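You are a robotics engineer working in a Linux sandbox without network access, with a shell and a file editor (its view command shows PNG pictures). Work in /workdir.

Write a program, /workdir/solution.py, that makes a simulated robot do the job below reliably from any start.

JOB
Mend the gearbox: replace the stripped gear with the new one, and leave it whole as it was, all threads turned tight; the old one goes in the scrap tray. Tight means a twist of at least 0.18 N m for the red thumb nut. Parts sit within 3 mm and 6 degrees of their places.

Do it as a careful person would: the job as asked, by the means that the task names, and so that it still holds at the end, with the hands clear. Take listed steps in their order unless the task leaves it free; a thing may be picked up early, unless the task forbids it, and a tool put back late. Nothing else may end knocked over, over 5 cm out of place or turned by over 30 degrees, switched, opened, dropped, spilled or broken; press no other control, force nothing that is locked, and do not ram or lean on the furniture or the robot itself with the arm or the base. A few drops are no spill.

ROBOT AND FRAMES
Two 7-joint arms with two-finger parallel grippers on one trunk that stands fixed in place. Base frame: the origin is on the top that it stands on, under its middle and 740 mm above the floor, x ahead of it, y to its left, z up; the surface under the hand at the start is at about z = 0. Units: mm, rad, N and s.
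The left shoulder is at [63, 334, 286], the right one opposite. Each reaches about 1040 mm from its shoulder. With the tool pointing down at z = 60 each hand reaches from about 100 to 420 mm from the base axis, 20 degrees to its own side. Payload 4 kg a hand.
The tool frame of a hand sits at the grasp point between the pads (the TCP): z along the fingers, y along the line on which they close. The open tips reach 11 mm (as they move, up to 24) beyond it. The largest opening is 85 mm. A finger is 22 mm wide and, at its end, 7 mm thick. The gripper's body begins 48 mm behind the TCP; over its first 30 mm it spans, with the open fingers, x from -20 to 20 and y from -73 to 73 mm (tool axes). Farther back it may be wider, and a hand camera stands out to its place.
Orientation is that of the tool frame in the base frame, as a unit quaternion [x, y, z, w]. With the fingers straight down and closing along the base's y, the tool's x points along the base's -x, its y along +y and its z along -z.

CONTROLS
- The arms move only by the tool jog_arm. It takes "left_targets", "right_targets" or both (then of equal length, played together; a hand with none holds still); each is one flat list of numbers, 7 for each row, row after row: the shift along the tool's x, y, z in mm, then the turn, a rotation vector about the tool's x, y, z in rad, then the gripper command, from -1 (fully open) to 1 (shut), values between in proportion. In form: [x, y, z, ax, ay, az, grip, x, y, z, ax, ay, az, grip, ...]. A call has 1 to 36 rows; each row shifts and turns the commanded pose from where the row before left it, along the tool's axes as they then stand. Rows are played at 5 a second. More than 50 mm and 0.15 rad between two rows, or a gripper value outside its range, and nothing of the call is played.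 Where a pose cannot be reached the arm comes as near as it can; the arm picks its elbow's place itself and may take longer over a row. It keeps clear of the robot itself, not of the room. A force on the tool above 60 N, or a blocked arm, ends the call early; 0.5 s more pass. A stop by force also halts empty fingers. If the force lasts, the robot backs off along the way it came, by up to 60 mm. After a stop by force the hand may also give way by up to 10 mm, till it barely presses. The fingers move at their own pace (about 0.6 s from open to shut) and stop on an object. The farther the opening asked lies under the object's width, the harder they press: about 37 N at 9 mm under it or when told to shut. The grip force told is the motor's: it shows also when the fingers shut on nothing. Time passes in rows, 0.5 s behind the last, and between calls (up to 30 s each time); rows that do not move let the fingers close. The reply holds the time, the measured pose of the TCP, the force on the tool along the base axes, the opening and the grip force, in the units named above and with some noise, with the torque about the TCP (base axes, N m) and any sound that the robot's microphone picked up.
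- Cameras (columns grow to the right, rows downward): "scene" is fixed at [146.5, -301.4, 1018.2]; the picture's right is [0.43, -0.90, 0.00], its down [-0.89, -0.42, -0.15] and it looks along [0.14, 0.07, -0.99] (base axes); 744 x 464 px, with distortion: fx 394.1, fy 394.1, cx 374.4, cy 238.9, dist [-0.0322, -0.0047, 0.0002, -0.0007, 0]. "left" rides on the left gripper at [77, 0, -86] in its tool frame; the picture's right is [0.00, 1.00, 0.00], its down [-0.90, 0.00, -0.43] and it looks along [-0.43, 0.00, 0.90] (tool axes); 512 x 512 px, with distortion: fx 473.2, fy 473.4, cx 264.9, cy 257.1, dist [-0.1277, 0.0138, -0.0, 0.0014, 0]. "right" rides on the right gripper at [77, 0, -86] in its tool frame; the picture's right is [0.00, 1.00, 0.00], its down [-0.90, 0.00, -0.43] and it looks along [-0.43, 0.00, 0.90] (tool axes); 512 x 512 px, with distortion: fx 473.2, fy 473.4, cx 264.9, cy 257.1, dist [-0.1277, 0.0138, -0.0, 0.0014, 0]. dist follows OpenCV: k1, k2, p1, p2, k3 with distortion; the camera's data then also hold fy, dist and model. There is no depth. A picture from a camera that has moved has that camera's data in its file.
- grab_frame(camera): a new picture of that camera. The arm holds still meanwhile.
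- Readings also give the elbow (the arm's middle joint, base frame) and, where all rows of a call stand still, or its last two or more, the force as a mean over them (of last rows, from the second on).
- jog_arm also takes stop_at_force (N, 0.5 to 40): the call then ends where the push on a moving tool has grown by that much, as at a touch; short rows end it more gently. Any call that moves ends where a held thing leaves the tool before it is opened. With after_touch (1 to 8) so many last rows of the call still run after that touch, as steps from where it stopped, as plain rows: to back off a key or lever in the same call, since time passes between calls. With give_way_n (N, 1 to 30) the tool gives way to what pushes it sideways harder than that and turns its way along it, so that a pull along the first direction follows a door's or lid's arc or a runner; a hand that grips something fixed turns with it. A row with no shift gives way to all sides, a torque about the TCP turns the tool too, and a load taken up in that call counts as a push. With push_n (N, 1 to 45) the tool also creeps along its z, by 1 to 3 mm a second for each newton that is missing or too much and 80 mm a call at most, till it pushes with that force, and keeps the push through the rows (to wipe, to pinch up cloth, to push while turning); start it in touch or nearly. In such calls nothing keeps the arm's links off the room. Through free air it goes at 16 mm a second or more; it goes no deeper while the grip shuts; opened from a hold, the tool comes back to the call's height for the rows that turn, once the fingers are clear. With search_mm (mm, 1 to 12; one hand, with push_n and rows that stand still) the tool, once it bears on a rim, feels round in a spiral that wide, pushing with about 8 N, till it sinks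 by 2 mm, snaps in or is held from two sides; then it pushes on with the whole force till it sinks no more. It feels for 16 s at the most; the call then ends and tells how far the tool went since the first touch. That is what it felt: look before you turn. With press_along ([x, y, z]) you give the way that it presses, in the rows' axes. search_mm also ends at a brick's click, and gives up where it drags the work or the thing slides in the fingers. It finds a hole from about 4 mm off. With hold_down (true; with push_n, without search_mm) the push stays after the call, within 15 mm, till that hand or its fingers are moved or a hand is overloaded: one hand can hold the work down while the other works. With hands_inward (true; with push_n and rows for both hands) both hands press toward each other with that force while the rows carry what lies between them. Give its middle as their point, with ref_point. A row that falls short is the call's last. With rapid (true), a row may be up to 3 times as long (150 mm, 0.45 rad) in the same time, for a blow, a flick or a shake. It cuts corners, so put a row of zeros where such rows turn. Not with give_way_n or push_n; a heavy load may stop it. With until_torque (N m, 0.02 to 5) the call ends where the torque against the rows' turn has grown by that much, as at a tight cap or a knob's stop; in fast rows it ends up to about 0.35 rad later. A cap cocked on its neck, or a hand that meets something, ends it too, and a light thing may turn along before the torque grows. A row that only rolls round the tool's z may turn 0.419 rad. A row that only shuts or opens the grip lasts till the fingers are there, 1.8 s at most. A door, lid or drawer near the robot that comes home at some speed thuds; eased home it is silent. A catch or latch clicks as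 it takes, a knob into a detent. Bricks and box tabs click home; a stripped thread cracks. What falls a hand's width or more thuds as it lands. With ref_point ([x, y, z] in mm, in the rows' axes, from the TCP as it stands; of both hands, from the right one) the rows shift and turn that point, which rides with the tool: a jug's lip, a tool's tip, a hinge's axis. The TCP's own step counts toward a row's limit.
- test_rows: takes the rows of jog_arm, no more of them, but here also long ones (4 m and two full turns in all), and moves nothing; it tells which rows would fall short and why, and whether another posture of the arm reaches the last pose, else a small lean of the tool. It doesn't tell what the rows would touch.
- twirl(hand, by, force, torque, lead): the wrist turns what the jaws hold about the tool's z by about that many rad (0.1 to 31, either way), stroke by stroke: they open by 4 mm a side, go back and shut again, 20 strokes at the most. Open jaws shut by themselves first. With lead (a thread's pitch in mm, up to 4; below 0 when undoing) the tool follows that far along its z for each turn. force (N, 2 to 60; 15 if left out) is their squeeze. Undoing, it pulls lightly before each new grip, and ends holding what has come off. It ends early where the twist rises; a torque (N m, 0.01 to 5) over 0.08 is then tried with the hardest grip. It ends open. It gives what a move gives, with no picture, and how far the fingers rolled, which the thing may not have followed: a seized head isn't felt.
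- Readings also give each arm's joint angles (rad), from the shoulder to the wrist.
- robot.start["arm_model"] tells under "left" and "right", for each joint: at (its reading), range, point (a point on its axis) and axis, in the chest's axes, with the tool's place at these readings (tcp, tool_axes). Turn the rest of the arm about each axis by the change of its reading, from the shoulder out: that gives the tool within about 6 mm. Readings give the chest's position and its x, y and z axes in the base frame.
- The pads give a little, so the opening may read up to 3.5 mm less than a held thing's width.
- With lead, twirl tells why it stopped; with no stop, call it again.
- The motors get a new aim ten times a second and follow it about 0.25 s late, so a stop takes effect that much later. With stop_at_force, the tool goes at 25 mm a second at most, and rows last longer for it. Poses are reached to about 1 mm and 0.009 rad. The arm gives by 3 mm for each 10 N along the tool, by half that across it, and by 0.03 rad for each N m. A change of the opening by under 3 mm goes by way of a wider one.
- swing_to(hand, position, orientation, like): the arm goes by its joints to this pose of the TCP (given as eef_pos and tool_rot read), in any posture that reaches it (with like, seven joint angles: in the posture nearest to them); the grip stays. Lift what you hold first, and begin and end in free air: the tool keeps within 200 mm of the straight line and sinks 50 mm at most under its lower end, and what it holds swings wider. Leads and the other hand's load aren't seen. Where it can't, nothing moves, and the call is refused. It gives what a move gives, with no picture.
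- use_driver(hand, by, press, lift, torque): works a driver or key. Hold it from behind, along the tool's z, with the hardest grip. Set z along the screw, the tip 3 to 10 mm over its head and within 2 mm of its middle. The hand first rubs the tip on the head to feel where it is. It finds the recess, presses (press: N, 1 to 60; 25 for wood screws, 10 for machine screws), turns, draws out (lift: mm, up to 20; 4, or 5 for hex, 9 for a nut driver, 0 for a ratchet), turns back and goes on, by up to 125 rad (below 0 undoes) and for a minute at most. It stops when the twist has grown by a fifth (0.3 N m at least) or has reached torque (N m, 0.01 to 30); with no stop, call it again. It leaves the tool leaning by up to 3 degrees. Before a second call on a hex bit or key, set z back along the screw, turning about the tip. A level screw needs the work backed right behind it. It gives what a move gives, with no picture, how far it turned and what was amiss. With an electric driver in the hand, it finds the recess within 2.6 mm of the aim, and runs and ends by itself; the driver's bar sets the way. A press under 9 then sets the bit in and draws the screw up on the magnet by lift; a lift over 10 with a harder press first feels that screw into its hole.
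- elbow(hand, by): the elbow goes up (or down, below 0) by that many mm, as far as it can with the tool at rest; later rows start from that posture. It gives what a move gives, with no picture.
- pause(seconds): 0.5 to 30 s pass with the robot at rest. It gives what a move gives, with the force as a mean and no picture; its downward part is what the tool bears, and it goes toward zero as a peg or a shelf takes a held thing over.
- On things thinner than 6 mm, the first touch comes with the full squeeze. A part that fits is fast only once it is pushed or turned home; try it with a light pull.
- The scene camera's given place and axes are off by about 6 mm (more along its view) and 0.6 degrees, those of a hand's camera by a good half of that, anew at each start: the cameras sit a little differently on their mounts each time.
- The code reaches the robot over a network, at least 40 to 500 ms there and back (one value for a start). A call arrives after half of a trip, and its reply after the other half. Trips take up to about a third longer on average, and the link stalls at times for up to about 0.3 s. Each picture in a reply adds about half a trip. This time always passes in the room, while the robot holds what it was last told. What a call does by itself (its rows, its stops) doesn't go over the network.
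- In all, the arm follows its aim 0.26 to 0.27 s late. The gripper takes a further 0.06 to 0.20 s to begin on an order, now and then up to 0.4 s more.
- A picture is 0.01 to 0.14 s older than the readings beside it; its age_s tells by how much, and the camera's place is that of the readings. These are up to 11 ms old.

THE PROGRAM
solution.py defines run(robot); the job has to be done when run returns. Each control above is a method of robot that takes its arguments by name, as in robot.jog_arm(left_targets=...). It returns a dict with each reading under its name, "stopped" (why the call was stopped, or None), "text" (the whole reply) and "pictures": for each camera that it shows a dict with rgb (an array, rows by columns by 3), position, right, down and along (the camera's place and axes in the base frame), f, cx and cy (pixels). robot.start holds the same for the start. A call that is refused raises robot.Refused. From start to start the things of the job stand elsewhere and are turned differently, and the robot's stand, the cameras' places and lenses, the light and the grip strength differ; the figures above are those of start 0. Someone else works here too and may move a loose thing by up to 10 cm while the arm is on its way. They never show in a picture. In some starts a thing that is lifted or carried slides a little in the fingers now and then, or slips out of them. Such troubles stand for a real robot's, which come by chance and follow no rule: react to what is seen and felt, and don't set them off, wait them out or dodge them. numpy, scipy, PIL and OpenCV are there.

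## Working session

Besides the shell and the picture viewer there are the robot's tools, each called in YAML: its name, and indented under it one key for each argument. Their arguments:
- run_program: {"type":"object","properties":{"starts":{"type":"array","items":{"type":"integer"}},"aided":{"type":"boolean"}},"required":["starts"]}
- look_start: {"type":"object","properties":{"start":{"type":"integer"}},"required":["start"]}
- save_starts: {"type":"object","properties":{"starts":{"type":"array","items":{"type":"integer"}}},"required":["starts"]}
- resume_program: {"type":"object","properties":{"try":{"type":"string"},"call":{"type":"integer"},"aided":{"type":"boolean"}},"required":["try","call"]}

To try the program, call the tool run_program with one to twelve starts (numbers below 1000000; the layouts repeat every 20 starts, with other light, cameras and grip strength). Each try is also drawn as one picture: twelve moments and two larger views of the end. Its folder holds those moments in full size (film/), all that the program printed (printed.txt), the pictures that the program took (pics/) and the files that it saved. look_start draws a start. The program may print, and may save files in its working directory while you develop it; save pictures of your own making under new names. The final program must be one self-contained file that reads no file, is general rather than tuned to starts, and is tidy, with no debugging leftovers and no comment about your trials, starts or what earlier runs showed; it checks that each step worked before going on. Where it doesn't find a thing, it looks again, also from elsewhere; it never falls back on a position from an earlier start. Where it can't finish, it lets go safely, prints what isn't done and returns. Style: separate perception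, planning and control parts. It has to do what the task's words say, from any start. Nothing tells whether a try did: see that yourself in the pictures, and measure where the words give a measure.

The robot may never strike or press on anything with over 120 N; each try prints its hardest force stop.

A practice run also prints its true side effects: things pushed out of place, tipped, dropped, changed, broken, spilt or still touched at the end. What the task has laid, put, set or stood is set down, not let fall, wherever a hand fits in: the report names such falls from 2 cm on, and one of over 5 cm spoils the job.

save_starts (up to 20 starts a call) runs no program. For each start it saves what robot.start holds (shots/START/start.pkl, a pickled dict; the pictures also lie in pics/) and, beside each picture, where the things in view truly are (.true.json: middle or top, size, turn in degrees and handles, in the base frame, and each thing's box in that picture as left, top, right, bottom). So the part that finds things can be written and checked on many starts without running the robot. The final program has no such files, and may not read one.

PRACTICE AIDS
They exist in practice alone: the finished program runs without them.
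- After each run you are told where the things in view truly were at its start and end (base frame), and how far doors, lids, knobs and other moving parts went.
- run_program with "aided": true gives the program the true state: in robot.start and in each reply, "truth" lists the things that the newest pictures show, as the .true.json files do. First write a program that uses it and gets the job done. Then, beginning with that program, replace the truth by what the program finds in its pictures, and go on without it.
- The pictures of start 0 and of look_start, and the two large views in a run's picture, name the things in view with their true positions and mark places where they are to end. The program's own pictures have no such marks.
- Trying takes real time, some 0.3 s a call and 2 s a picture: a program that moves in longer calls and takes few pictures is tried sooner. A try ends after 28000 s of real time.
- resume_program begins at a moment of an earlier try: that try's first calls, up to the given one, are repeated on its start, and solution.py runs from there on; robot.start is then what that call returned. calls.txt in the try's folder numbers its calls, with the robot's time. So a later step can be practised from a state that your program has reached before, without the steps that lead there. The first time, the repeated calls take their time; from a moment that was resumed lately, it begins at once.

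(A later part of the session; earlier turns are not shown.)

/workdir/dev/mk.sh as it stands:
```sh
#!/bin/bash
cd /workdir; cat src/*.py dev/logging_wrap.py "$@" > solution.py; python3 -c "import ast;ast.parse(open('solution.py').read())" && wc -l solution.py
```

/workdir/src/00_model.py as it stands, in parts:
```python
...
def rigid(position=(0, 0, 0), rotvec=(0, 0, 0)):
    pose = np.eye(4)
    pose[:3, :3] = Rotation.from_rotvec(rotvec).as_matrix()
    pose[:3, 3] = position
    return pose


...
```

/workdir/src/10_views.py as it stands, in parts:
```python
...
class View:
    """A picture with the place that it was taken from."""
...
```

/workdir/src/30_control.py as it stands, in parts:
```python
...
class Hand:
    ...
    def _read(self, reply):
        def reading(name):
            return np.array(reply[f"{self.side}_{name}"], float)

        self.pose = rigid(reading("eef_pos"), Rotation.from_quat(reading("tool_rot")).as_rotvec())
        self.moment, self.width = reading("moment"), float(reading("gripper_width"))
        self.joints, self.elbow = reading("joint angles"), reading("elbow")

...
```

run_program:
  starts: [0,2,3,7,8,12,13,14,15,17,18,19]
  aided: true

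```text
start 0: the program ran to its end; ended at 12 s after 6 calls; force stops 0; side effects: none; picture: runs/021_start0/film.png
truly, at the start (base frame, mm): new gear middle [122.0, -245.0, 10.0], turned -51.0 degrees; green gear middle [264.0, -172.0, 42.0], turned -45.0 degrees; orange output gear middle [291.0, -199.0, 64.0], turned -45.0 degrees; long sleeve middle [238.0, -146.0, 54.0], turned -45.0 degrees; clear gearbox cover middle [260.0, -168.0, 82.0], turned -45.0 degrees; red thumb nut middle [172.0, -125.0, 81.0], turned -45.0 degrees; red thumb nut middle [217.0, -80.0, 81.0], turned -45.0 degrees; red thumb nut middle [325.0, -233.0, 81.0], turned -45.0 degrees; stripped gear middle [239.0, -144.0, 31.0], turned -45.0 degrees; scrap tray top [467.0, -353.0, 4.0], turned -45.0 degrees; leaflet middle [603.0, 1.0, 133.0], turned -40.0 degrees; scrap tray middle [467.0, -353.0, 18.0], turned -45.0 degrees; small stock bin middle [732.0, -520.0, 35.0], turned -45.0 degrees
truly, at the end (base frame, mm): new gear middle [122.0, -245.0, 10.0], turned -51.0 degrees; green gear middle [264.0, -172.0, 42.0], turned -45.0 degrees; orange output gear middle [291.0, -199.0, 64.0], turned -45.0 degrees; long sleeve middle [238.0, -146.0, 54.0], turned -45.0 degrees; short sleeve middle [264.0, -172.0, 59.0], turned -45.0 degrees; clear gearbox cover middle [260.0, -168.0, 82.0], turned -45.0 degrees; red thumb nut middle [172.0, -125.0, 81.0], turned -45.0 degrees; red thumb nut middle [217.0, -80.0, 81.0], turned -45.0 degrees; red thumb nut middle [325.0, -233.0, 81.0], turned -45.0 degrees; stripped gear middle [239.0, -144.0, 31.0], turned -45.0 degrees; scrap tray top [467.0, -353.0, 4.0], turned -45.0 degrees; leaflet middle [603.0, 1.0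, 133.0], turned -40.0 degrees; scrap tray middle [467.0, -353.0, 18.0], turned -45.0 degrees; small stock bin middle [732.0, -520.0, 35.0], turned -45.0 degrees
Giving up: KeyError('left_eef_pos').
Not done: the gearbox was left untouched.

start 2: the program ran to its end; ended at 13 s after 7 calls; force stops 0; side effects: none; picture: runs/021_start2/film.png
truly, at the start (base frame, mm): new gear middle [279.0, 278.0, 10.0], turned -8.0 degrees; green gear middle [215.0, 42.0, 42.0], turned -90.0 degrees; orange output gear middle [215.0, 4.0, 64.0], turned -90.0 degrees; long sleeve middle [215.0, 79.0, 54.0], turned -90.0 degrees; short sleeve middle [215.0, 42.0, 59.0], turned -90.0 degrees; clear gearbox cover middle [215.0, 48.0, 82.0], turned -90.0 degrees; red thumb nut middle [183.0, 140.0, 81.0], turned -90.0 degrees; red thumb nut middle [247.0, 140.0, 81.0], turned -90.0 degrees; red thumb nut middle [215.0, -44.0, 81.0], turned -90.0 degrees; stripped gear middle [217.0, 79.0, 31.0], turned -90.0 degrees; scrap tray top [230.0, -230.0, 4.0], turned -90.0 degrees; leaflet middle [531.0, 77.0, 133.0], turned -99.0 degrees; scrap tray middle [230.0, -230.0, 18.0], turned -90.0 degrees
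truly, at the end (base frame, mm): new gear middle [279.0, 278.0, 10.0], turned -8.0 degrees; green gear middle [215.0, 42.0, 42.0], turned -90.0 degrees; orange output gear middle [215.0, 4.0, 64.0], turned -90.0 degrees; long sleeve middle [215.0, 79.0, 54.0], turned -90.0 degrees; short sleeve middle [215.0, 42.0, 59.0], turned -90.0 degrees; clear gearbox cover middle [215.0, 48.0, 82.0], turned -90.0 degrees; red thumb nut middle [183.0, 140.0, 81.0], turned -90.0 degrees; red thumb nut middle [247.0, 140.0, 81.0], turned -90.0 degrees; red thumb nut middle [215.0, -44.0, 81.0], turned -90.0 degrees; stripped gear middle [217.0, 79.0, 31.0], turned -90.0 degrees; scrap tray top [230.0, -230.0, 4.0], turned -90.0 degrees; leaflet middle [531.0, 77.0, 133.0], turned -99.0 degrees; scrap tray middle [230.0, -230.0, 18.0], turned -90.0 degrees; small stock bin middle [300.0, 635.0, 35.0], turned -90.0 degrees
Giving up: KeyError('left_eef_pos').
Not done: the gearbox was left untouched.

start 3: the program ran to its end; ended at 10 s after 5 calls; force stops 0; side effects: none; picture: runs/021_start3/film.png
truly, at the start (base frame, mm): new gear middle [135.0, 36.0, 10.0], turned 77.0 degrees; green gear middle [215.0, -258.0, 42.0], turned -90.0 degrees; orange output gear middle [215.0, -296.0, 64.0], turned -90.0 degrees; long sleeve middle [215.0, -221.0, 54.0], turned -90.0 degrees; short sleeve middle [215.0, -258.0, 59.0], turned -90.0 degrees; clear gearbox cover middle [215.0, -252.0, 82.0], turned -90.0 degrees; red thumb nut middle [183.0, -160.0, 81.0], turned -90.0 degrees; red thumb nut middle [247.0, -160.0, 81.0], turned -90.0 degrees; red thumb nut middle [215.0, -344.0, 81.0], turned -90.0 degrees; stripped gear middle [217.0, -221.0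, 31.0], turned -90.0 degrees; scrap tray top [230.0, -530.0, 4.0], turned -90.0 degrees; leaflet middle [565.0, -312.0, 133.0], turned -104.0 degrees; scrap tray middle [230.0, -530.0, 18.0], turned -90.0 degrees
truly, at the end (base frame, mm): new gear middle [135.0, 36.0, 10.0], turned 77.0 degrees; green gear middle [215.0, -258.0, 42.0], turned -90.0 degrees; orange output gear middle [215.0, -296.0, 64.0], turned -90.0 degrees; long sleeve middle [215.0, -221.0, 54.0], turned -90.0 degrees; short sleeve middle [215.0, -258.0, 59.0], turned -90.0 degrees; clear gearbox cover middle [215.0, -252.0, 82.0], turned -90.0 degrees; red thumb nut middle [183.0, -160.0, 81.0], turned -90.0 degrees; red thumb nut middle [247.0, -160.0, 81.0], turned -90.0 degrees; red thumb nut middle [215.0, -344.0, 81.0], turned -90.0 degrees; stripped gear middle [217.0, -221.0, 31.0], turned -90.0 degrees; scrap tray top [230.0, -530.0, 4.0], turned -90.0 degrees; leaflet middle [565.0, -312.0, 133.0], turned -104.0 degrees; scrap tray middle [230.0, -530.0, 18.0], turned -90.0 degrees; small stock bin middle [300.0, 335.0, 35.0], turned -90.0 degrees
Giving up: KeyError('left_eef_pos').
Not done: the gearbox was left untouched.

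start 7: the program ran to its end; ended at 3 s after 4 calls; force stops 0; side effects: none; picture: runs/021_start7/film.png
truly, at the start (base frame, mm): new gear middle [70.0, 178.0, 10.0], turned -120.0 degrees; green gear middle [215.0, 42.0, 42.0], turned -90.0 degrees; orange output gear middle [215.0, 4.0, 64.0], turned -90.0 degrees; long sleeve middle [215.0, 79.0, 54.0], turned -90.0 degrees; short sleeve middle [215.0, 42.0, 59.0], turned -90.0 degrees; clear gearbox cover middle [215.0, 48.0, 82.0], turned -90.0 degrees; red thumb nut middle [183.0, 140.0, 81.0], turned -90.0 degrees; red thumb nut middle [247.0, 140.0, 81.0], turned -90.0 degrees; red thumb nut middle [215.0, -44.0, 81.0], turned -90.0 degrees; stripped gear middle [217.0, 79.0, 31.0], turned -90.0 degrees; scrap tray top [230.0, -230.0, 4.0], turned -90.0 degrees; leaflet middle [475.0, 82.0, 133.0], turned -70.0 degrees; scrap tray middle [230.0, -230.0, 18.0], turned -90.0 degrees
truly, at the end (base frame, mm): new gear middle [70.0, 178.0, 10.0], turned -120.0 degrees; green gear middle [215.0, 42.0, 42.0], turned -90.0 degrees; orange output gear middle [215.0, 4.0, 64.0], turned -90.0 degrees; long sleeve middle [215.0, 79.0, 54.0], turned -90.0 degrees; short sleeve middle [215.0, 42.0, 59.0], turned -90.0 degrees; clear gearbox cover middle [215.0, 48.0, 82.0], turned -90.0 degrees; red thumb nut middle [183.0, 140.0, 81.0], turned -90.0 degrees; red thumb nut middle [247.0, 140.0, 81.0], turned -90.0 degrees; red thumb nut middle [215.0, -44.0, 81.0], turned -90.0 degrees; stripped gear middle [217.0, 79.0, 31.0], turned -90.0 degrees; scrap tray top [230.0, -230.0, 4.0], turned -90.0 degrees; leaflet middle [475.0, 82.0, 133.0], turned -70.0 degrees; scrap tray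 middle [230.0, -230.0, 18.0], turned -90.0 degrees
Giving up: KeyError('left_eef_pos').
Not done: the gearbox was left untouched.

start 8: the program ran to its end; ended at 3 s after 4 calls; force stops 0; side effects: none; picture: runs/021_start8/film.png
truly, at the start (base frame, mm): new gear middle [292.0, -6.0, 10.0], turned -172.0 degrees; green gear middle [215.0, -308.0, 42.0], turned -90.0 degrees; orange output gear middle [215.0, -346.0, 64.0], turned -90.0 degrees; long sleeve middle [215.0, -271.0, 54.0], turned -90.0 degrees; short sleeve middle [215.0, -308.0, 59.0], turned -90.0 degrees; clear gearbox cover middle [215.0, -302.0, 82.0], turned -90.0 degrees; red thumb nut middle [183.0, -210.0, 81.0], turned -90.0 degrees; red thumb nut middle [247.0, -210.0, 81.0], turned -90.0 degrees; red thumb nut middle [215.0, -394.0, 81.0], turned -90.0 degrees; stripped gear middle [217.0, -271.0, 31.0], turned -90.0 degrees; scrap tray top [230.0, -580.0, 4.0], turned -90.0 degrees; leaflet middle [541.0, -283.0, 133.0], turned -89.0 degrees; scrap tray middle [230.0, -580.0, 18.0], turned -90.0 degrees
truly, at the end (base frame, mm): new gear middle [292.0, -6.0, 10.0], turned -172.0 degrees; green gear middle [215.0, -308.0, 42.0], turned -90.0 degrees; orange output gear middle [215.0, -346.0, 64.0], turned -90.0 degrees; long sleeve middle [215.0, -271.0, 54.0], turned -90.0 degrees; short sleeve middle [215.0, -308.0, 59.0], turned -90.0 degrees; clear gearbox cover middle [215.0, -302.0, 82.0], turned -90.0 degrees; red thumb nut middle [183.0, -210.0, 81.0], turned -90.0 degrees; red thumb nut middle [247.0, -210.0, 81.0], turned -90.0 degrees; red thumb nut middle [215.0, -394.0, 81.0], turned -90.0 degrees; stripped gear middle [217.0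, -271.0, 31.0], turned -90.0 degrees; scrap tray top [230.0, -580.0, 4.0], turned -90.0 degrees; leaflet middle [541.0, -283.0, 133.0], turned -89.0 degrees; scrap tray middle [230.0, -580.0, 18.0], turned -90.0 degrees; small stock bin middle [300.0, 285.0, 35.0], turned -90.0 degrees
Giving up: KeyError('left_eef_pos').
Not done: the gearbox was left untouched.

start 12: the program ran to its end; ended at 5 s after 5 calls; force stops 0; side effects: none; picture: runs/021_start12/film.png
truly, at the start (base frame, mm): new gear middle [296.0, 251.0, 10.0], turned 142.0 degrees; green gear middle [215.0, 42.0, 42.0], turned -90.0 degrees; orange output gear middle [215.0, 4.0, 64.0], turned -90.0 degrees; long sleeve middle [215.0, 79.0, 54.0], turned -90.0 degrees; short sleeve middle [215.0, 42.0, 59.0], turned -90.0 degrees; clear gearbox cover middle [215.0, 48.0, 82.0], turned -90.0 degrees; red thumb nut middle [183.0, 140.0, 81.0], turned -90.0 degrees; red thumb nut middle [247.0, 140.0, 81.0], turned -90.0 degrees; red thumb nut middle [215.0, -44.0, 81.0], turned -90.0 degrees; stripped gear middle [217.0, 79.0, 31.0], turned -90.0 degrees; scrap tray top [230.0, -230.0, 4.0], turned -90.0 degrees; leaflet middle [528.0, 96.0, 133.0], turned -74.0 degrees; scrap tray middle [230.0, -230.0, 18.0], turned -90.0 degrees
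truly, at the end (base frame, mm): new gear middle [296.0, 251.0, 10.0], turned 142.0 degrees; green gear middle [215.0, 42.0, 42.0], turned -90.0 degrees; orange output gear middle [215.0, 4.0, 64.0], turned -90.0 degrees; long sleeve middle [215.0, 79.0, 54.0], turned -90.0 degrees; short sleeve middle [215.0, 42.0, 59.0], turned -90.0 degrees; clear gearbox cover middle [215.0, 48.0, 82.0], turned -90.0 degrees; red thumb nut middle [183.0, 140.0, 81.0], turned -90.0 degrees; red thumb nut middle [247.0, 140.0, 81.0], turned -90.0 degrees; red thumb nut middle [215.0, -44.0, 81.0], turned -90.0 degrees; stripped gear middle [217.0, 79.0, 31.0], turned -90.0 degrees; scrap tray top [230.0, -230.0, 4.0], turned -90.0 degrees; leaflet middle [528.0, 96.0, 133.0], turned -74.0 degrees; scrap tray middle [230.0, -230.0, 18.0], turned -90.0 degrees
Giving up: KeyError('left_eef_pos').
Not done: the gearbox was left untouched.

start 13: the program ran to its end; ended at 3 s after 4 calls; force stops 0; side effects: none; picture: runs/021_start13/film.png
truly, at the start (base frame, mm): new gear middle [163.0, 407.0, 10.0], turned 110.0 degrees; green gear middle [215.0, 142.0, 42.0], turned -90.0 degrees; orange output gear middle [215.0, 104.0, 64.0], turned -90.0 degrees; long sleeve middle [215.0, 179.0, 54.0], turned -90.0 degrees; clear gearbox cover middle [215.0, 148.0, 82.0], turned -90.0 degrees; red thumb nut middle [183.0, 240.0, 81.0], turned -90.0 degrees; red thumb nut middle [215.0, 56.0, 81.0], turned -90.0 degrees; stripped gear middle [217.0, 179.0, 31.0], turned -90.0 degrees; scrap tray top [221.0, -37.0, 4.0], turned 82.0 degrees; leaflet middle [492.0, 232.0, 133.0], turned -99.0 degrees; small stock bin middle [300.0, 735.0, 35.0], turned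 -90.0 degrees; scrap tray middle [221.0, -37.0, 18.0], turned 82.0 degrees
truly, at the end (base frame, mm): new gear middle [163.0, 407.0, 10.0], turned 110.0 degrees; green gear middle [215.0, 142.0, 42.0], turned -90.0 degrees; orange output gear middle [215.0, 104.0, 64.0], turned -90.0 degrees; long sleeve middle [215.0, 179.0, 54.0], turned -90.0 degrees; clear gearbox cover middle [215.0, 148.0, 82.0], turned -90.0 degrees; red thumb nut middle [183.0, 240.0, 81.0], turned -90.0 degrees; red thumb nut middle [215.0, 56.0, 81.0], turned -90.0 degrees; stripped gear middle [217.0, 179.0, 31.0], turned -90.0 degrees; scrap tray top [221.0, -37.0, 4.0], turned 82.0 degrees; leaflet middle [492.0, 232.0, 133.0], turned -99.0 degrees; scrap tray middle [221.0, -37.0, 18.0], turned 82.0 degrees; small stock bin middle [300.0, 735.0, 35.0], turned -90.0 degrees
Giving up: KeyError('left_eef_pos').
Not done: the gearbox was left untouched.

start 14: the program ran to its end; ended at 4 s after 4 calls; force stops 0; side effects: none; picture: runs/021_start14/film.png
truly, at the start (base frame, mm): new gear middle [203.0, -101.0, 10.0], turned -35.0 degrees; green gear middle [215.0, -308.0, 42.0], turned -90.0 degrees; orange output gear middle [215.0, -346.0, 64.0], turned -90.0 degrees; long sleeve middle [215.0, -271.0, 54.0], turned -90.0 degrees; clear gearbox cover middle [215.0, -302.0, 82.0], turned -90.0 degrees; red thumb nut middle [183.0, -210.0, 81.0], turned -90.0 degrees; red thumb nut middle [247.0, -210.0, 81.0], turned -90.0 degrees; red thumb nut middle [215.0, -394.0, 81.0], turned -90.0 degrees; stripped gear middle [217.0, -271.0, 31.0], turned -90.0 degrees; scrap tray top [230.0, -580.0, 4.0], turned -90.0 degrees; leaflet middle [586.0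, -336.0, 133.0], turned -93.0 degrees; scrap tray middle [230.0, -580.0, 18.0], turned -90.0 degrees
truly, at the end (base frame, mm): new gear middle [203.0, -101.0, 10.0], turned -35.0 degrees; green gear middle [215.0, -308.0, 42.0], turned -90.0 degrees; orange output gear middle [215.0, -346.0, 64.0], turned -90.0 degrees; long sleeve middle [215.0, -271.0, 54.0], turned -90.0 degrees; clear gearbox cover middle [215.0, -302.0, 82.0], turned -90.0 degrees; red thumb nut middle [183.0, -210.0, 81.0], turned -90.0 degrees; red thumb nut middle [247.0, -210.0, 81.0], turned -90.0 degrees; red thumb nut middle [215.0, -394.0, 81.0], turned -90.0 degrees; stripped gear middle [217.0, -271.0, 31.0], turned -90.0 degrees; scrap tray top [230.0, -580.0, 4.0], turned -90.0 degrees; leaflet middle [586.0, -336.0, 133.0], turned -93.0 degrees; scrap tray middle [230.0, -580.0, 18.0], turned -90.0 degrees; small stock bin middle [300.0, 285.0, 35.0], turned -90.0 degrees
Giving up: KeyError('left_eef_pos').
Not done: the gearbox was left untouched.

start 15: the program ran to its end; ended at 4 s after 4 calls; force stops 0; side effects: none; picture: runs/021_start15/film.png
truly, at the start (base frame, mm): new gear middle [135.0, -17.0, 10.0], turned -13.0 degrees; green gear middle [215.0, -258.0, 42.0], turned -90.0 degrees; orange output gear middle [215.0, -296.0, 64.0], turned -90.0 degrees; long sleeve middle [215.0, -221.0, 54.0], turned -90.0 degrees; clear gearbox cover middle [215.0, -252.0, 82.0], turned -90.0 degrees; red thumb nut middle [183.0, -160.0, 81.0], turned -90.0 degrees; red thumb nut middle [247.0, -160.0, 81.0], turned -90.0 degrees; red thumb nut middle [215.0, -344.0, 81.0], turned -90.0 degrees; stripped gear middle [217.0, -221.0,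 31.0], turned -90.0 degrees; scrap tray top [230.0, -530.0, 4.0], turned -90.0 degrees; leaflet middle [578.0, -306.0, 133.0], turned -99.0 degrees; scrap tray middle [230.0, -530.0, 18.0], turned -90.0 degrees
truly, at the end (base frame, mm): new gear middle [135.0, -17.0, 10.0], turned -13.0 degrees; green gear middle [215.0, -258.0, 42.0], turned -90.0 degrees; orange output gear middle [215.0, -296.0, 64.0], turned -90.0 degrees; long sleeve middle [215.0, -221.0, 54.0], turned -90.0 degrees; clear gearbox cover middle [215.0, -252.0, 82.0], turned -90.0 degrees; red thumb nut middle [183.0, -160.0, 81.0], turned -90.0 degrees; red thumb nut middle [247.0, -160.0, 81.0], turned -90.0 degrees; red thumb nut middle [215.0, -344.0, 81.0], turned -90.0 degrees; stripped gear middle [217.0, -221.0, 31.0], turned -90.0 degrees; scrap tray top [230.0, -530.0, 4.0], turned -90.0 degrees; scrap tray middle [230.0, -530.0, 18.0], turned -90.0 degrees; leaflet middle [578.0, -306.0, 133.0], turned -99.0 degrees; small stock bin middle [300.0, 335.0, 35.0], turned -90.0 degrees
Giving up: KeyError('left_eef_pos').
Not done: the gearbox was left untouched.

start 17: the program ran to its end; ended at 12 s after 7 calls; force stops 0; side effects: none; picture: runs/021_start17/film.png
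truly, at the start (base frame, mm): new gear middle [176.0, 239.0, 10.0], turned -150.0 degrees; green gear middle [215.0, 42.0, 42.0], turned -90.0 degrees; orange output gear middle [215.0, 4.0, 64.0], turned -90.0 degrees; long sleeve middle [215.0, 79.0, 54.0], turned -90.0 degrees; short sleeve middle [215.0, 42.0, 59.0], turned -90.0 degrees; clear gearbox cover middle [215.0, 48.0, 82.0], turned -90.0 degrees; red thumb nut middle [183.0, 140.0, 81.0], turned -90.0 degrees; red thumb nut middle [247.0, 140.0, 81.0], turned -90.0 degrees; red thumb nut middle [215.0, -44.0, 81.0], turned -90.0 degrees; stripped gear middle [217.0, 79.0, 31.0], turned -90.0 degrees; scrap tray top [230.0, -230.0, 4.0], turned -90.0 degrees; leaflet middle [533.0, 70.0, 133.0], turned -71.0 degrees; scrap tray middle [230.0, -230.0, 18.0], turned -90.0 degrees
truly, at the end (base frame, mm): new gear middle [176.0, 239.0, 10.0], turned -150.0 degrees; green gear middle [215.0, 42.0, 42.0], turned -90.0 degrees; orange output gear middle [215.0, 4.0, 64.0], turned -90.0 degrees; long sleeve middle [215.0, 79.0, 54.0], turned -90.0 degrees; short sleeve middle [215.0, 42.0, 59.0], turned -90.0 degrees; clear gearbox cover middle [215.0, 48.0, 82.0], turned -90.0 degrees; red thumb nut middle [183.0, 140.0, 81.0], turned -90.0 degrees; red thumb nut middle [247.0, 140.0, 81.0], turned -90.0 degrees; red thumb nut middle [215.0, -44.0, 81.0], turned -90.0 degrees; stripped gear middle [217.0, 79.0, 31.0], turned -90.0 degrees; scrap tray top [230.0, -230.0, 4.0], turned -90.0 degrees; leaflet middle [533.0, 70.0, 133.0], turned -71.0 degrees; scrap tray middle [230.0, -230.0, 18.0], turned -90.0 degrees
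Giving up: KeyError('left_eef_pos').
Not done: the gearbox was left untouched.

start 18: the program ran to its end; ended at 11 s after 7 calls; force stops 0; side effects: none; picture: runs/021_start18/film.png
truly, at the start (base frame, mm): new gear middle [257.0, 279.0, 10.0], turned -176.0 degrees; green gear middle [215.0, 42.0, 42.0], turned -90.0 degrees; orange output gear middle [215.0, 4.0, 64.0], turned -90.0 degrees; long sleeve middle [215.0, 79.0, 54.0], turned -90.0 degrees; short sleeve middle [215.0, 42.0, 59.0], turned -90.0 degrees; clear gearbox cover middle [215.0, 48.0, 82.0], turned -90.0 degrees; red thumb nut middle [183.0, 140.0, 81.0], turned -90.0 degrees; red thumb nut middle [247.0, 140.0, 81.0], turned -90.0 degrees; red thumb nut middle [215.0, -44.0, 81.0], turned -90.0 degrees; stripped gear middle [217.0, 79.0, 31.0], turned -90.0 degrees; scrap tray top [230.0, -230.0, 4.0], turned -90.0 degrees; leaflet middle [598.0, 60.0, 133.0], turned -84.0 degrees; scrap tray middle [230.0, -230.0, 18.0], turned -90.0 degrees
truly, at the end (base frame, mm): new gear middle [257.0, 279.0, 10.0], turned -176.0 degrees; green gear middle [215.0, 42.0, 42.0], turned -90.0 degrees; orange output gear middle [215.0, 4.0, 64.0], turned -90.0 degrees; long sleeve middle [215.0, 79.0, 54.0], turned -90.0 degrees; short sleeve middle [215.0, 42.0, 59.0], turned -90.0 degrees; clear gearbox cover middle [215.0, 48.0, 82.0], turned -90.0 degrees; red thumb nut middle [183.0, 140.0, 81.0], turned -90.0 degrees; red thumb nut middle [247.0, 140.0, 81.0], turned -90.0 degrees; red thumb nut middle [215.0, -44.0, 81.0], turned -90.0 degrees; stripped gear middle [217.0, 79.0, 31.0], turned -90.0 degrees; scrap tray top [230.0, -230.0, 4.0], turned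 -90.0 degrees; leaflet middle [598.0, 60.0, 133.0], turned -84.0 degrees; scrap tray middle [230.0, -230.0, 18.0], turned -90.0 degrees; small stock bin middle [300.0, 635.0, 35.0], turned -90.0 degrees
Giving up: KeyError('left_eef_pos').
Not done: the gearbox was left untouched.

start 19: the program ran to its end; ended at 4 s after 4 calls; force stops 0; side effects: none; picture: runs/021_start19/film.png
truly, at the start (base frame, mm): new gear middle [251.0, 313.0, 10.0], turned -177.0 degrees; green gear middle [215.0, 42.0, 42.0], turned -90.0 degrees; orange output gear middle [215.0, 4.0, 64.0], turned -90.0 degrees; long sleeve middle [215.0, 79.0, 54.0], turned -90.0 degrees; short sleeve middle [215.0, 42.0, 59.0], turned -90.0 degrees; clear gearbox cover middle [215.0, 48.0, 82.0], turned -90.0 degrees; red thumb nut middle [183.0, 140.0, 81.0], turned -90.0 degrees; red thumb nut middle [247.0, 140.0, 81.0], turned -90.0 degrees; red thumb nut middle [215.0, -44.0, 81.0], turned -90.0 degrees; stripped gear middle [217.0, 79.0, 31.0], turned -90.0 degrees; scrap tray top [230.0, -230.0, 4.0], turned -90.0 degrees; leaflet middle [555.0, 8.0, 133.0], turned -110.0 degrees; small stock bin middle [300.0, 635.0, 35.0], turned -90.0 degrees
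truly, at the end (base frame, mm): new gear middle [251.0, 313.0, 10.0], turned -177.0 degrees; green gear middle [215.0, 42.0, 42.0], turned -90.0 degrees; orange output gear middle [215.0, 4.0, 64.0], turned -90.0 degrees; long sleeve middle [215.0, 79.0, 54.0], turned -90.0 degrees; short sleeve middle [215.0, 42.0, 59.0], turned -90.0 degrees; clear gearbox cover middle [215.0, 48.0, 82.0], turned -90.0 degrees; red thumb nut middle [183.0, 140.0, 81.0], turned -90.0 degrees; red thumb nut middle [247.0, 140.0, 81.0], turned -90.0 degrees; red thumb nut middle [215.0, -44.0, 81.0], turned -90.0 degrees; stripped gear middle [217.0, 79.0, 31.0], turned -90.0 degrees; scrap tray top [230.0, -230.0, 4.0], turned -90.0 degrees; leaflet middle [555.0, 8.0, 133.0], turned -110.0 degrees; small stock bin middle [300.0, 635.0, 35.0], turned -90.0 degrees
Giving up: KeyError('left_eef_pos').
Not done: the gearbox was left untouched.
```

```bash
cd /workdir; cat runs/021_start7/log.txt; cat runs/021_start7/calls.txt | cut -c1-200; grep -n "def look" -A10 data/src_v1/30_control.py; sed -n 1,60p start0/pics/000_left.json | tr -d '\n ' | cut -c1-900
```

```text
   3.0 #4 survey RAISED KeyError('left_eef_pos')
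   3.0 #4 Traceback (most recent call last):
  File "solution.py", line 2084, in mend
    try: _mend(self)
         ~~~~~^^^^^^
  File "solution.py", line 1965, in mend
    self.survey()
    ~~~~~~~~~~~^^
  File "solution.py", line 1959, in survey
    return self.scout.survey()
           ~~~~~~~~~~~~~~~~~^^
  File "solution.py", line 2048, in g
    try: r=f(*a,**k)
           ~^^^^^^^^
  File "solution.py", line 1533, in survey
    views = [self.scene()] + self.panorama(hands[0]) + self.panorama(hands[1])
                             ~~~~~~~~~~~~~^^^^^^^^^^
  File "solution.py", line 1494, in panorama
    views.append(self.noted(hand.look()))
                            ~~~~~~~~~^^
  File "solution.py", line 1407, in look
    reply = self.robot.grab_frame(camera=self.side)
  File "solution.py", line 2022, in call
    pickle.dump(dict(n=STATE['n'],tag=STATE['tag'],cam=k['camera'],pic=p,truth=STATE['truth'],t=STATE['t'],tool=h and rigid(rep[h.side+'_eef_pos'],Rotation.from_quat(rep[h.side+'_tool_rot']).as_rotvec()),width=h and rep[h.side+'_gripper_width'],mount=h and h.camera.mount,box=J.bench.box,
                                                                                                                            ~~~^^^^^^^^^^^^^^^^^^^
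KeyError: 'left_eef_pos'

   3.0 #4 main left calibrated [False, False] real 12.47716212272644
1 0.2 s grab_frame
2 1.9 s jog_arm
3 3.0 s pause
4 3.1 s grab_frame
136:    def look(self):
137-        picture = self.robot.grab_frame(camera=self.side)["pictures"][self.side]
138-        return View(picture, self.camera, self.pose, self.width)
139-
140-    def spheres(self, opening=None):
141-        """The hand and its load."""
142-        if self.load is None:
143-            return hand_spheres(self.opening if opening is None else opening)
144-        load = self.load.kind.spheres()
145-        return np.vstack([hand_spheres(self.width), np.column_stack([carried(self.held, load[:, :3]), load[:, 3]])])
146-
{"position":[376.2,-81.2,457.0],"right":[-0.0013,1.0,-0.0],"down":[0.9033,0.0012,0.4291],"along":[0.4291,0.0006,-0.9033],"f":473.2,"cx":264.9,"cy":257.1,"fy":473.4,"dist":[-0.1277,0.0138,-0.0,0.0014,0],"model":"radial","age_s":0.031}
```

```bash
cd /workdir; python3 - <<'E'
p='src/30_control.py'; s=open(p).read()
s=s.replace('''        reply = self.robot.grab_frame(camera=self.side)
        self._read(reply)
        return View(reply["pictures"][self.side], self.camera, self.pose, self.width)
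''','''        return View(self.robot.grab_frame(camera=self.side)["pictures"][self.side], self.camera, self.pose, self.width)
''');open(p,'w').write(s)
p='dev/logging_wrap.py'; s=open(p).read()
s=s.replace("tool=h and rigid(rep[h.side+'_eef_pos'],Rotation.from_quat(rep[h.side+'_tool_rot']).as_rotvec()),width=h and rep[h.side+'_gripper_width']","tool=h and h.pose,width=h and h.width");open(p,'w').write(s)
E
grep -n "robot\.\(pause\|elbow\|test_rows\|jog_arm\)" data/src_v1/*.py dev/ins_exp.py dev/oracle.py dev/drop_exp.py; grep -n "press_along" -r data/src_v1 dev/*.py | head; grep -n "moment" -r data/src_v1 | head; dev/mk.sh dev/watch.py
```

```text
data/src_v1/30_control.py:66:            reply = self.robot.jog_arm(**{f"{self.side}_targets": rows}, **stop)
data/src_v1/30_control.py:126:            return "every row is in reach" in self.robot.test_rows(**{f"{self.side}_targets": rows})["text"]
data/src_v1/30_control.py:133:            self._read(self.robot.elbow(hand=self.side, by=300))
2087 solution.py
```

run_program:
  starts: [12,3]
  aided: true

```text
start 12: the program ran to its end; ended at 694 s after 456 calls; force stops 0; side effects: none; picture: runs/022_start12/film.png
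truly, at the start (base frame, mm): new gear middle [296.0, 251.0, 10.0], turned 142.0 degrees; green gear middle [215.0, 42.0, 42.0], turned -90.0 degrees; orange output gear middle [215.0, 4.0, 64.0], turned -90.0 degrees; long sleeve middle [215.0, 79.0, 54.0], turned -90.0 degrees; short sleeve middle [215.0, 42.0, 59.0], turned -90.0 degrees; clear gearbox cover middle [215.0, 48.0, 82.0], turned -90.0 degrees; red thumb nut middle [183.0, 140.0, 81.0], turned -90.0 degrees; red thumb nut middle [247.0, 140.0, 81.0], turned -90.0 degrees; red thumb nut middle [215.0, -44.0, 81.0], turned -90.0 degrees; stripped gear middle [217.0, 79.0, 31.0], turned -90.0 degrees; scrap tray top [230.0, -230.0, 4.0], turned -90.0 degrees; leaflet middle [528.0, 96.0, 133.0], turned -74.0 degrees; scrap tray middle [230.0, -230.0, 18.0], turned -90.0 degrees
truly, at the end (base frame, mm): new gear middle [296.0, 251.0, 10.0], turned 142.0 degrees; green gear middle [215.0, 42.0, 42.0], turned -90.0 degrees; orange output gear middle [215.0, 4.0, 64.0], turned -90.0 degrees; long sleeve middle [215.0, 79.0, 54.0], turned -90.0 degrees; short sleeve middle [215.0, 42.0, 59.0], turned -90.0 degrees; clear gearbox cover middle [215.0, 48.0, 82.0], turned -90.0 degrees; red thumb nut middle [183.0, 140.0, 81.0], turned -90.0 degrees; red thumb nut middle [247.0, 140.0, 81.0], turned -90.0 degrees; red thumb nut middle [215.0, -44.0, 81.0], turned -90.0 degrees; stripped gear middle [217.0, 79.0, 31.0], turned -90.0 degrees; scrap tray top [230.0, -230.0, 4.0], turned -90.0 degrees; small stock bin middle [300.0, 635.0, 35.0], turned -90.0 degrees; leaflet middle [528.0, 96.0, 133.0], turned -74.0 degrees; scrap tray middle [230.0, -230.0, 18.0], turned -90.0 degrees
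Giving up: Stuck('the new gear was not found').
Not done: the gearbox was left untouched.

start 3: the program ran to its end; ended at 1962 s after 897 calls; force stops 0; side effects: none; picture: runs/022_start3/film.png
truly, at the start (base frame, mm): new gear middle [135.0, 36.0, 10.0], turned 77.0 degrees; green gear middle [215.0, -258.0, 42.0], turned -90.0 degrees; orange output gear middle [215.0, -296.0, 64.0], turned -90.0 degrees; long sleeve middle [215.0, -221.0, 54.0], turned -90.0 degrees; short sleeve middle [215.0, -258.0, 59.0], turned -90.0 degrees; clear gearbox cover middle [215.0, -252.0, 82.0], turned -90.0 degrees; red thumb nut middle [183.0, -160.0, 81.0], turned -90.0 degrees; red thumb nut middle [247.0, -160.0, 81.0], turned -90.0 degrees; red thumb nut middle [215.0, -344.0, 81.0], turned -90.0 degrees; stripped gear middle [217.0, -221.0, 31.0], turned -90.0 degrees; scrap tray top [230.0, -530.0, 4.0], turned -90.0 degrees; leaflet middle [565.0, -312.0, 133.0], turned -104.0 degrees; scrap tray middle [230.0, -530.0, 18.0], turned -90.0 degrees
truly, at the end (base frame, mm): new gear middle [215.0, -222.0, 31.0], turned 21.0 degrees; green gear middle [215.0, -258.0, 42.0], turned -101.0 degrees; orange output gear middle [215.0, -296.0, 64.0], turned -99.0 degrees; long sleeve middle [215.0, -221.0, 54.0], turned -91.0 degrees; short sleeve middle [215.0, -258.0, 59.0], turned -90.0 degrees; clear gearbox cover middle [214.0, -251.0, 81.0], turned -90.0 degrees; red thumb nut middle [183.0, -160.0, 81.0], turned -65.0 degrees; red thumb nut middle [247.0, -160.0, 81.0], turned -80.0 degrees; red thumb nut middle [215.0, -344.0, 81.0], turned 86.0 degrees; stripped gear middle [239.0, -529.0, 14.0], turned -123.0 degrees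; scrap tray top [230.0, -530.0, 4.0], turned -90.0 degrees; leaflet middle [565.0, -312.0, 133.0], turned -104.0 degrees
Done: the new gear is in, the nuts are tight, and the stripped gear is in the scrap tray.
```

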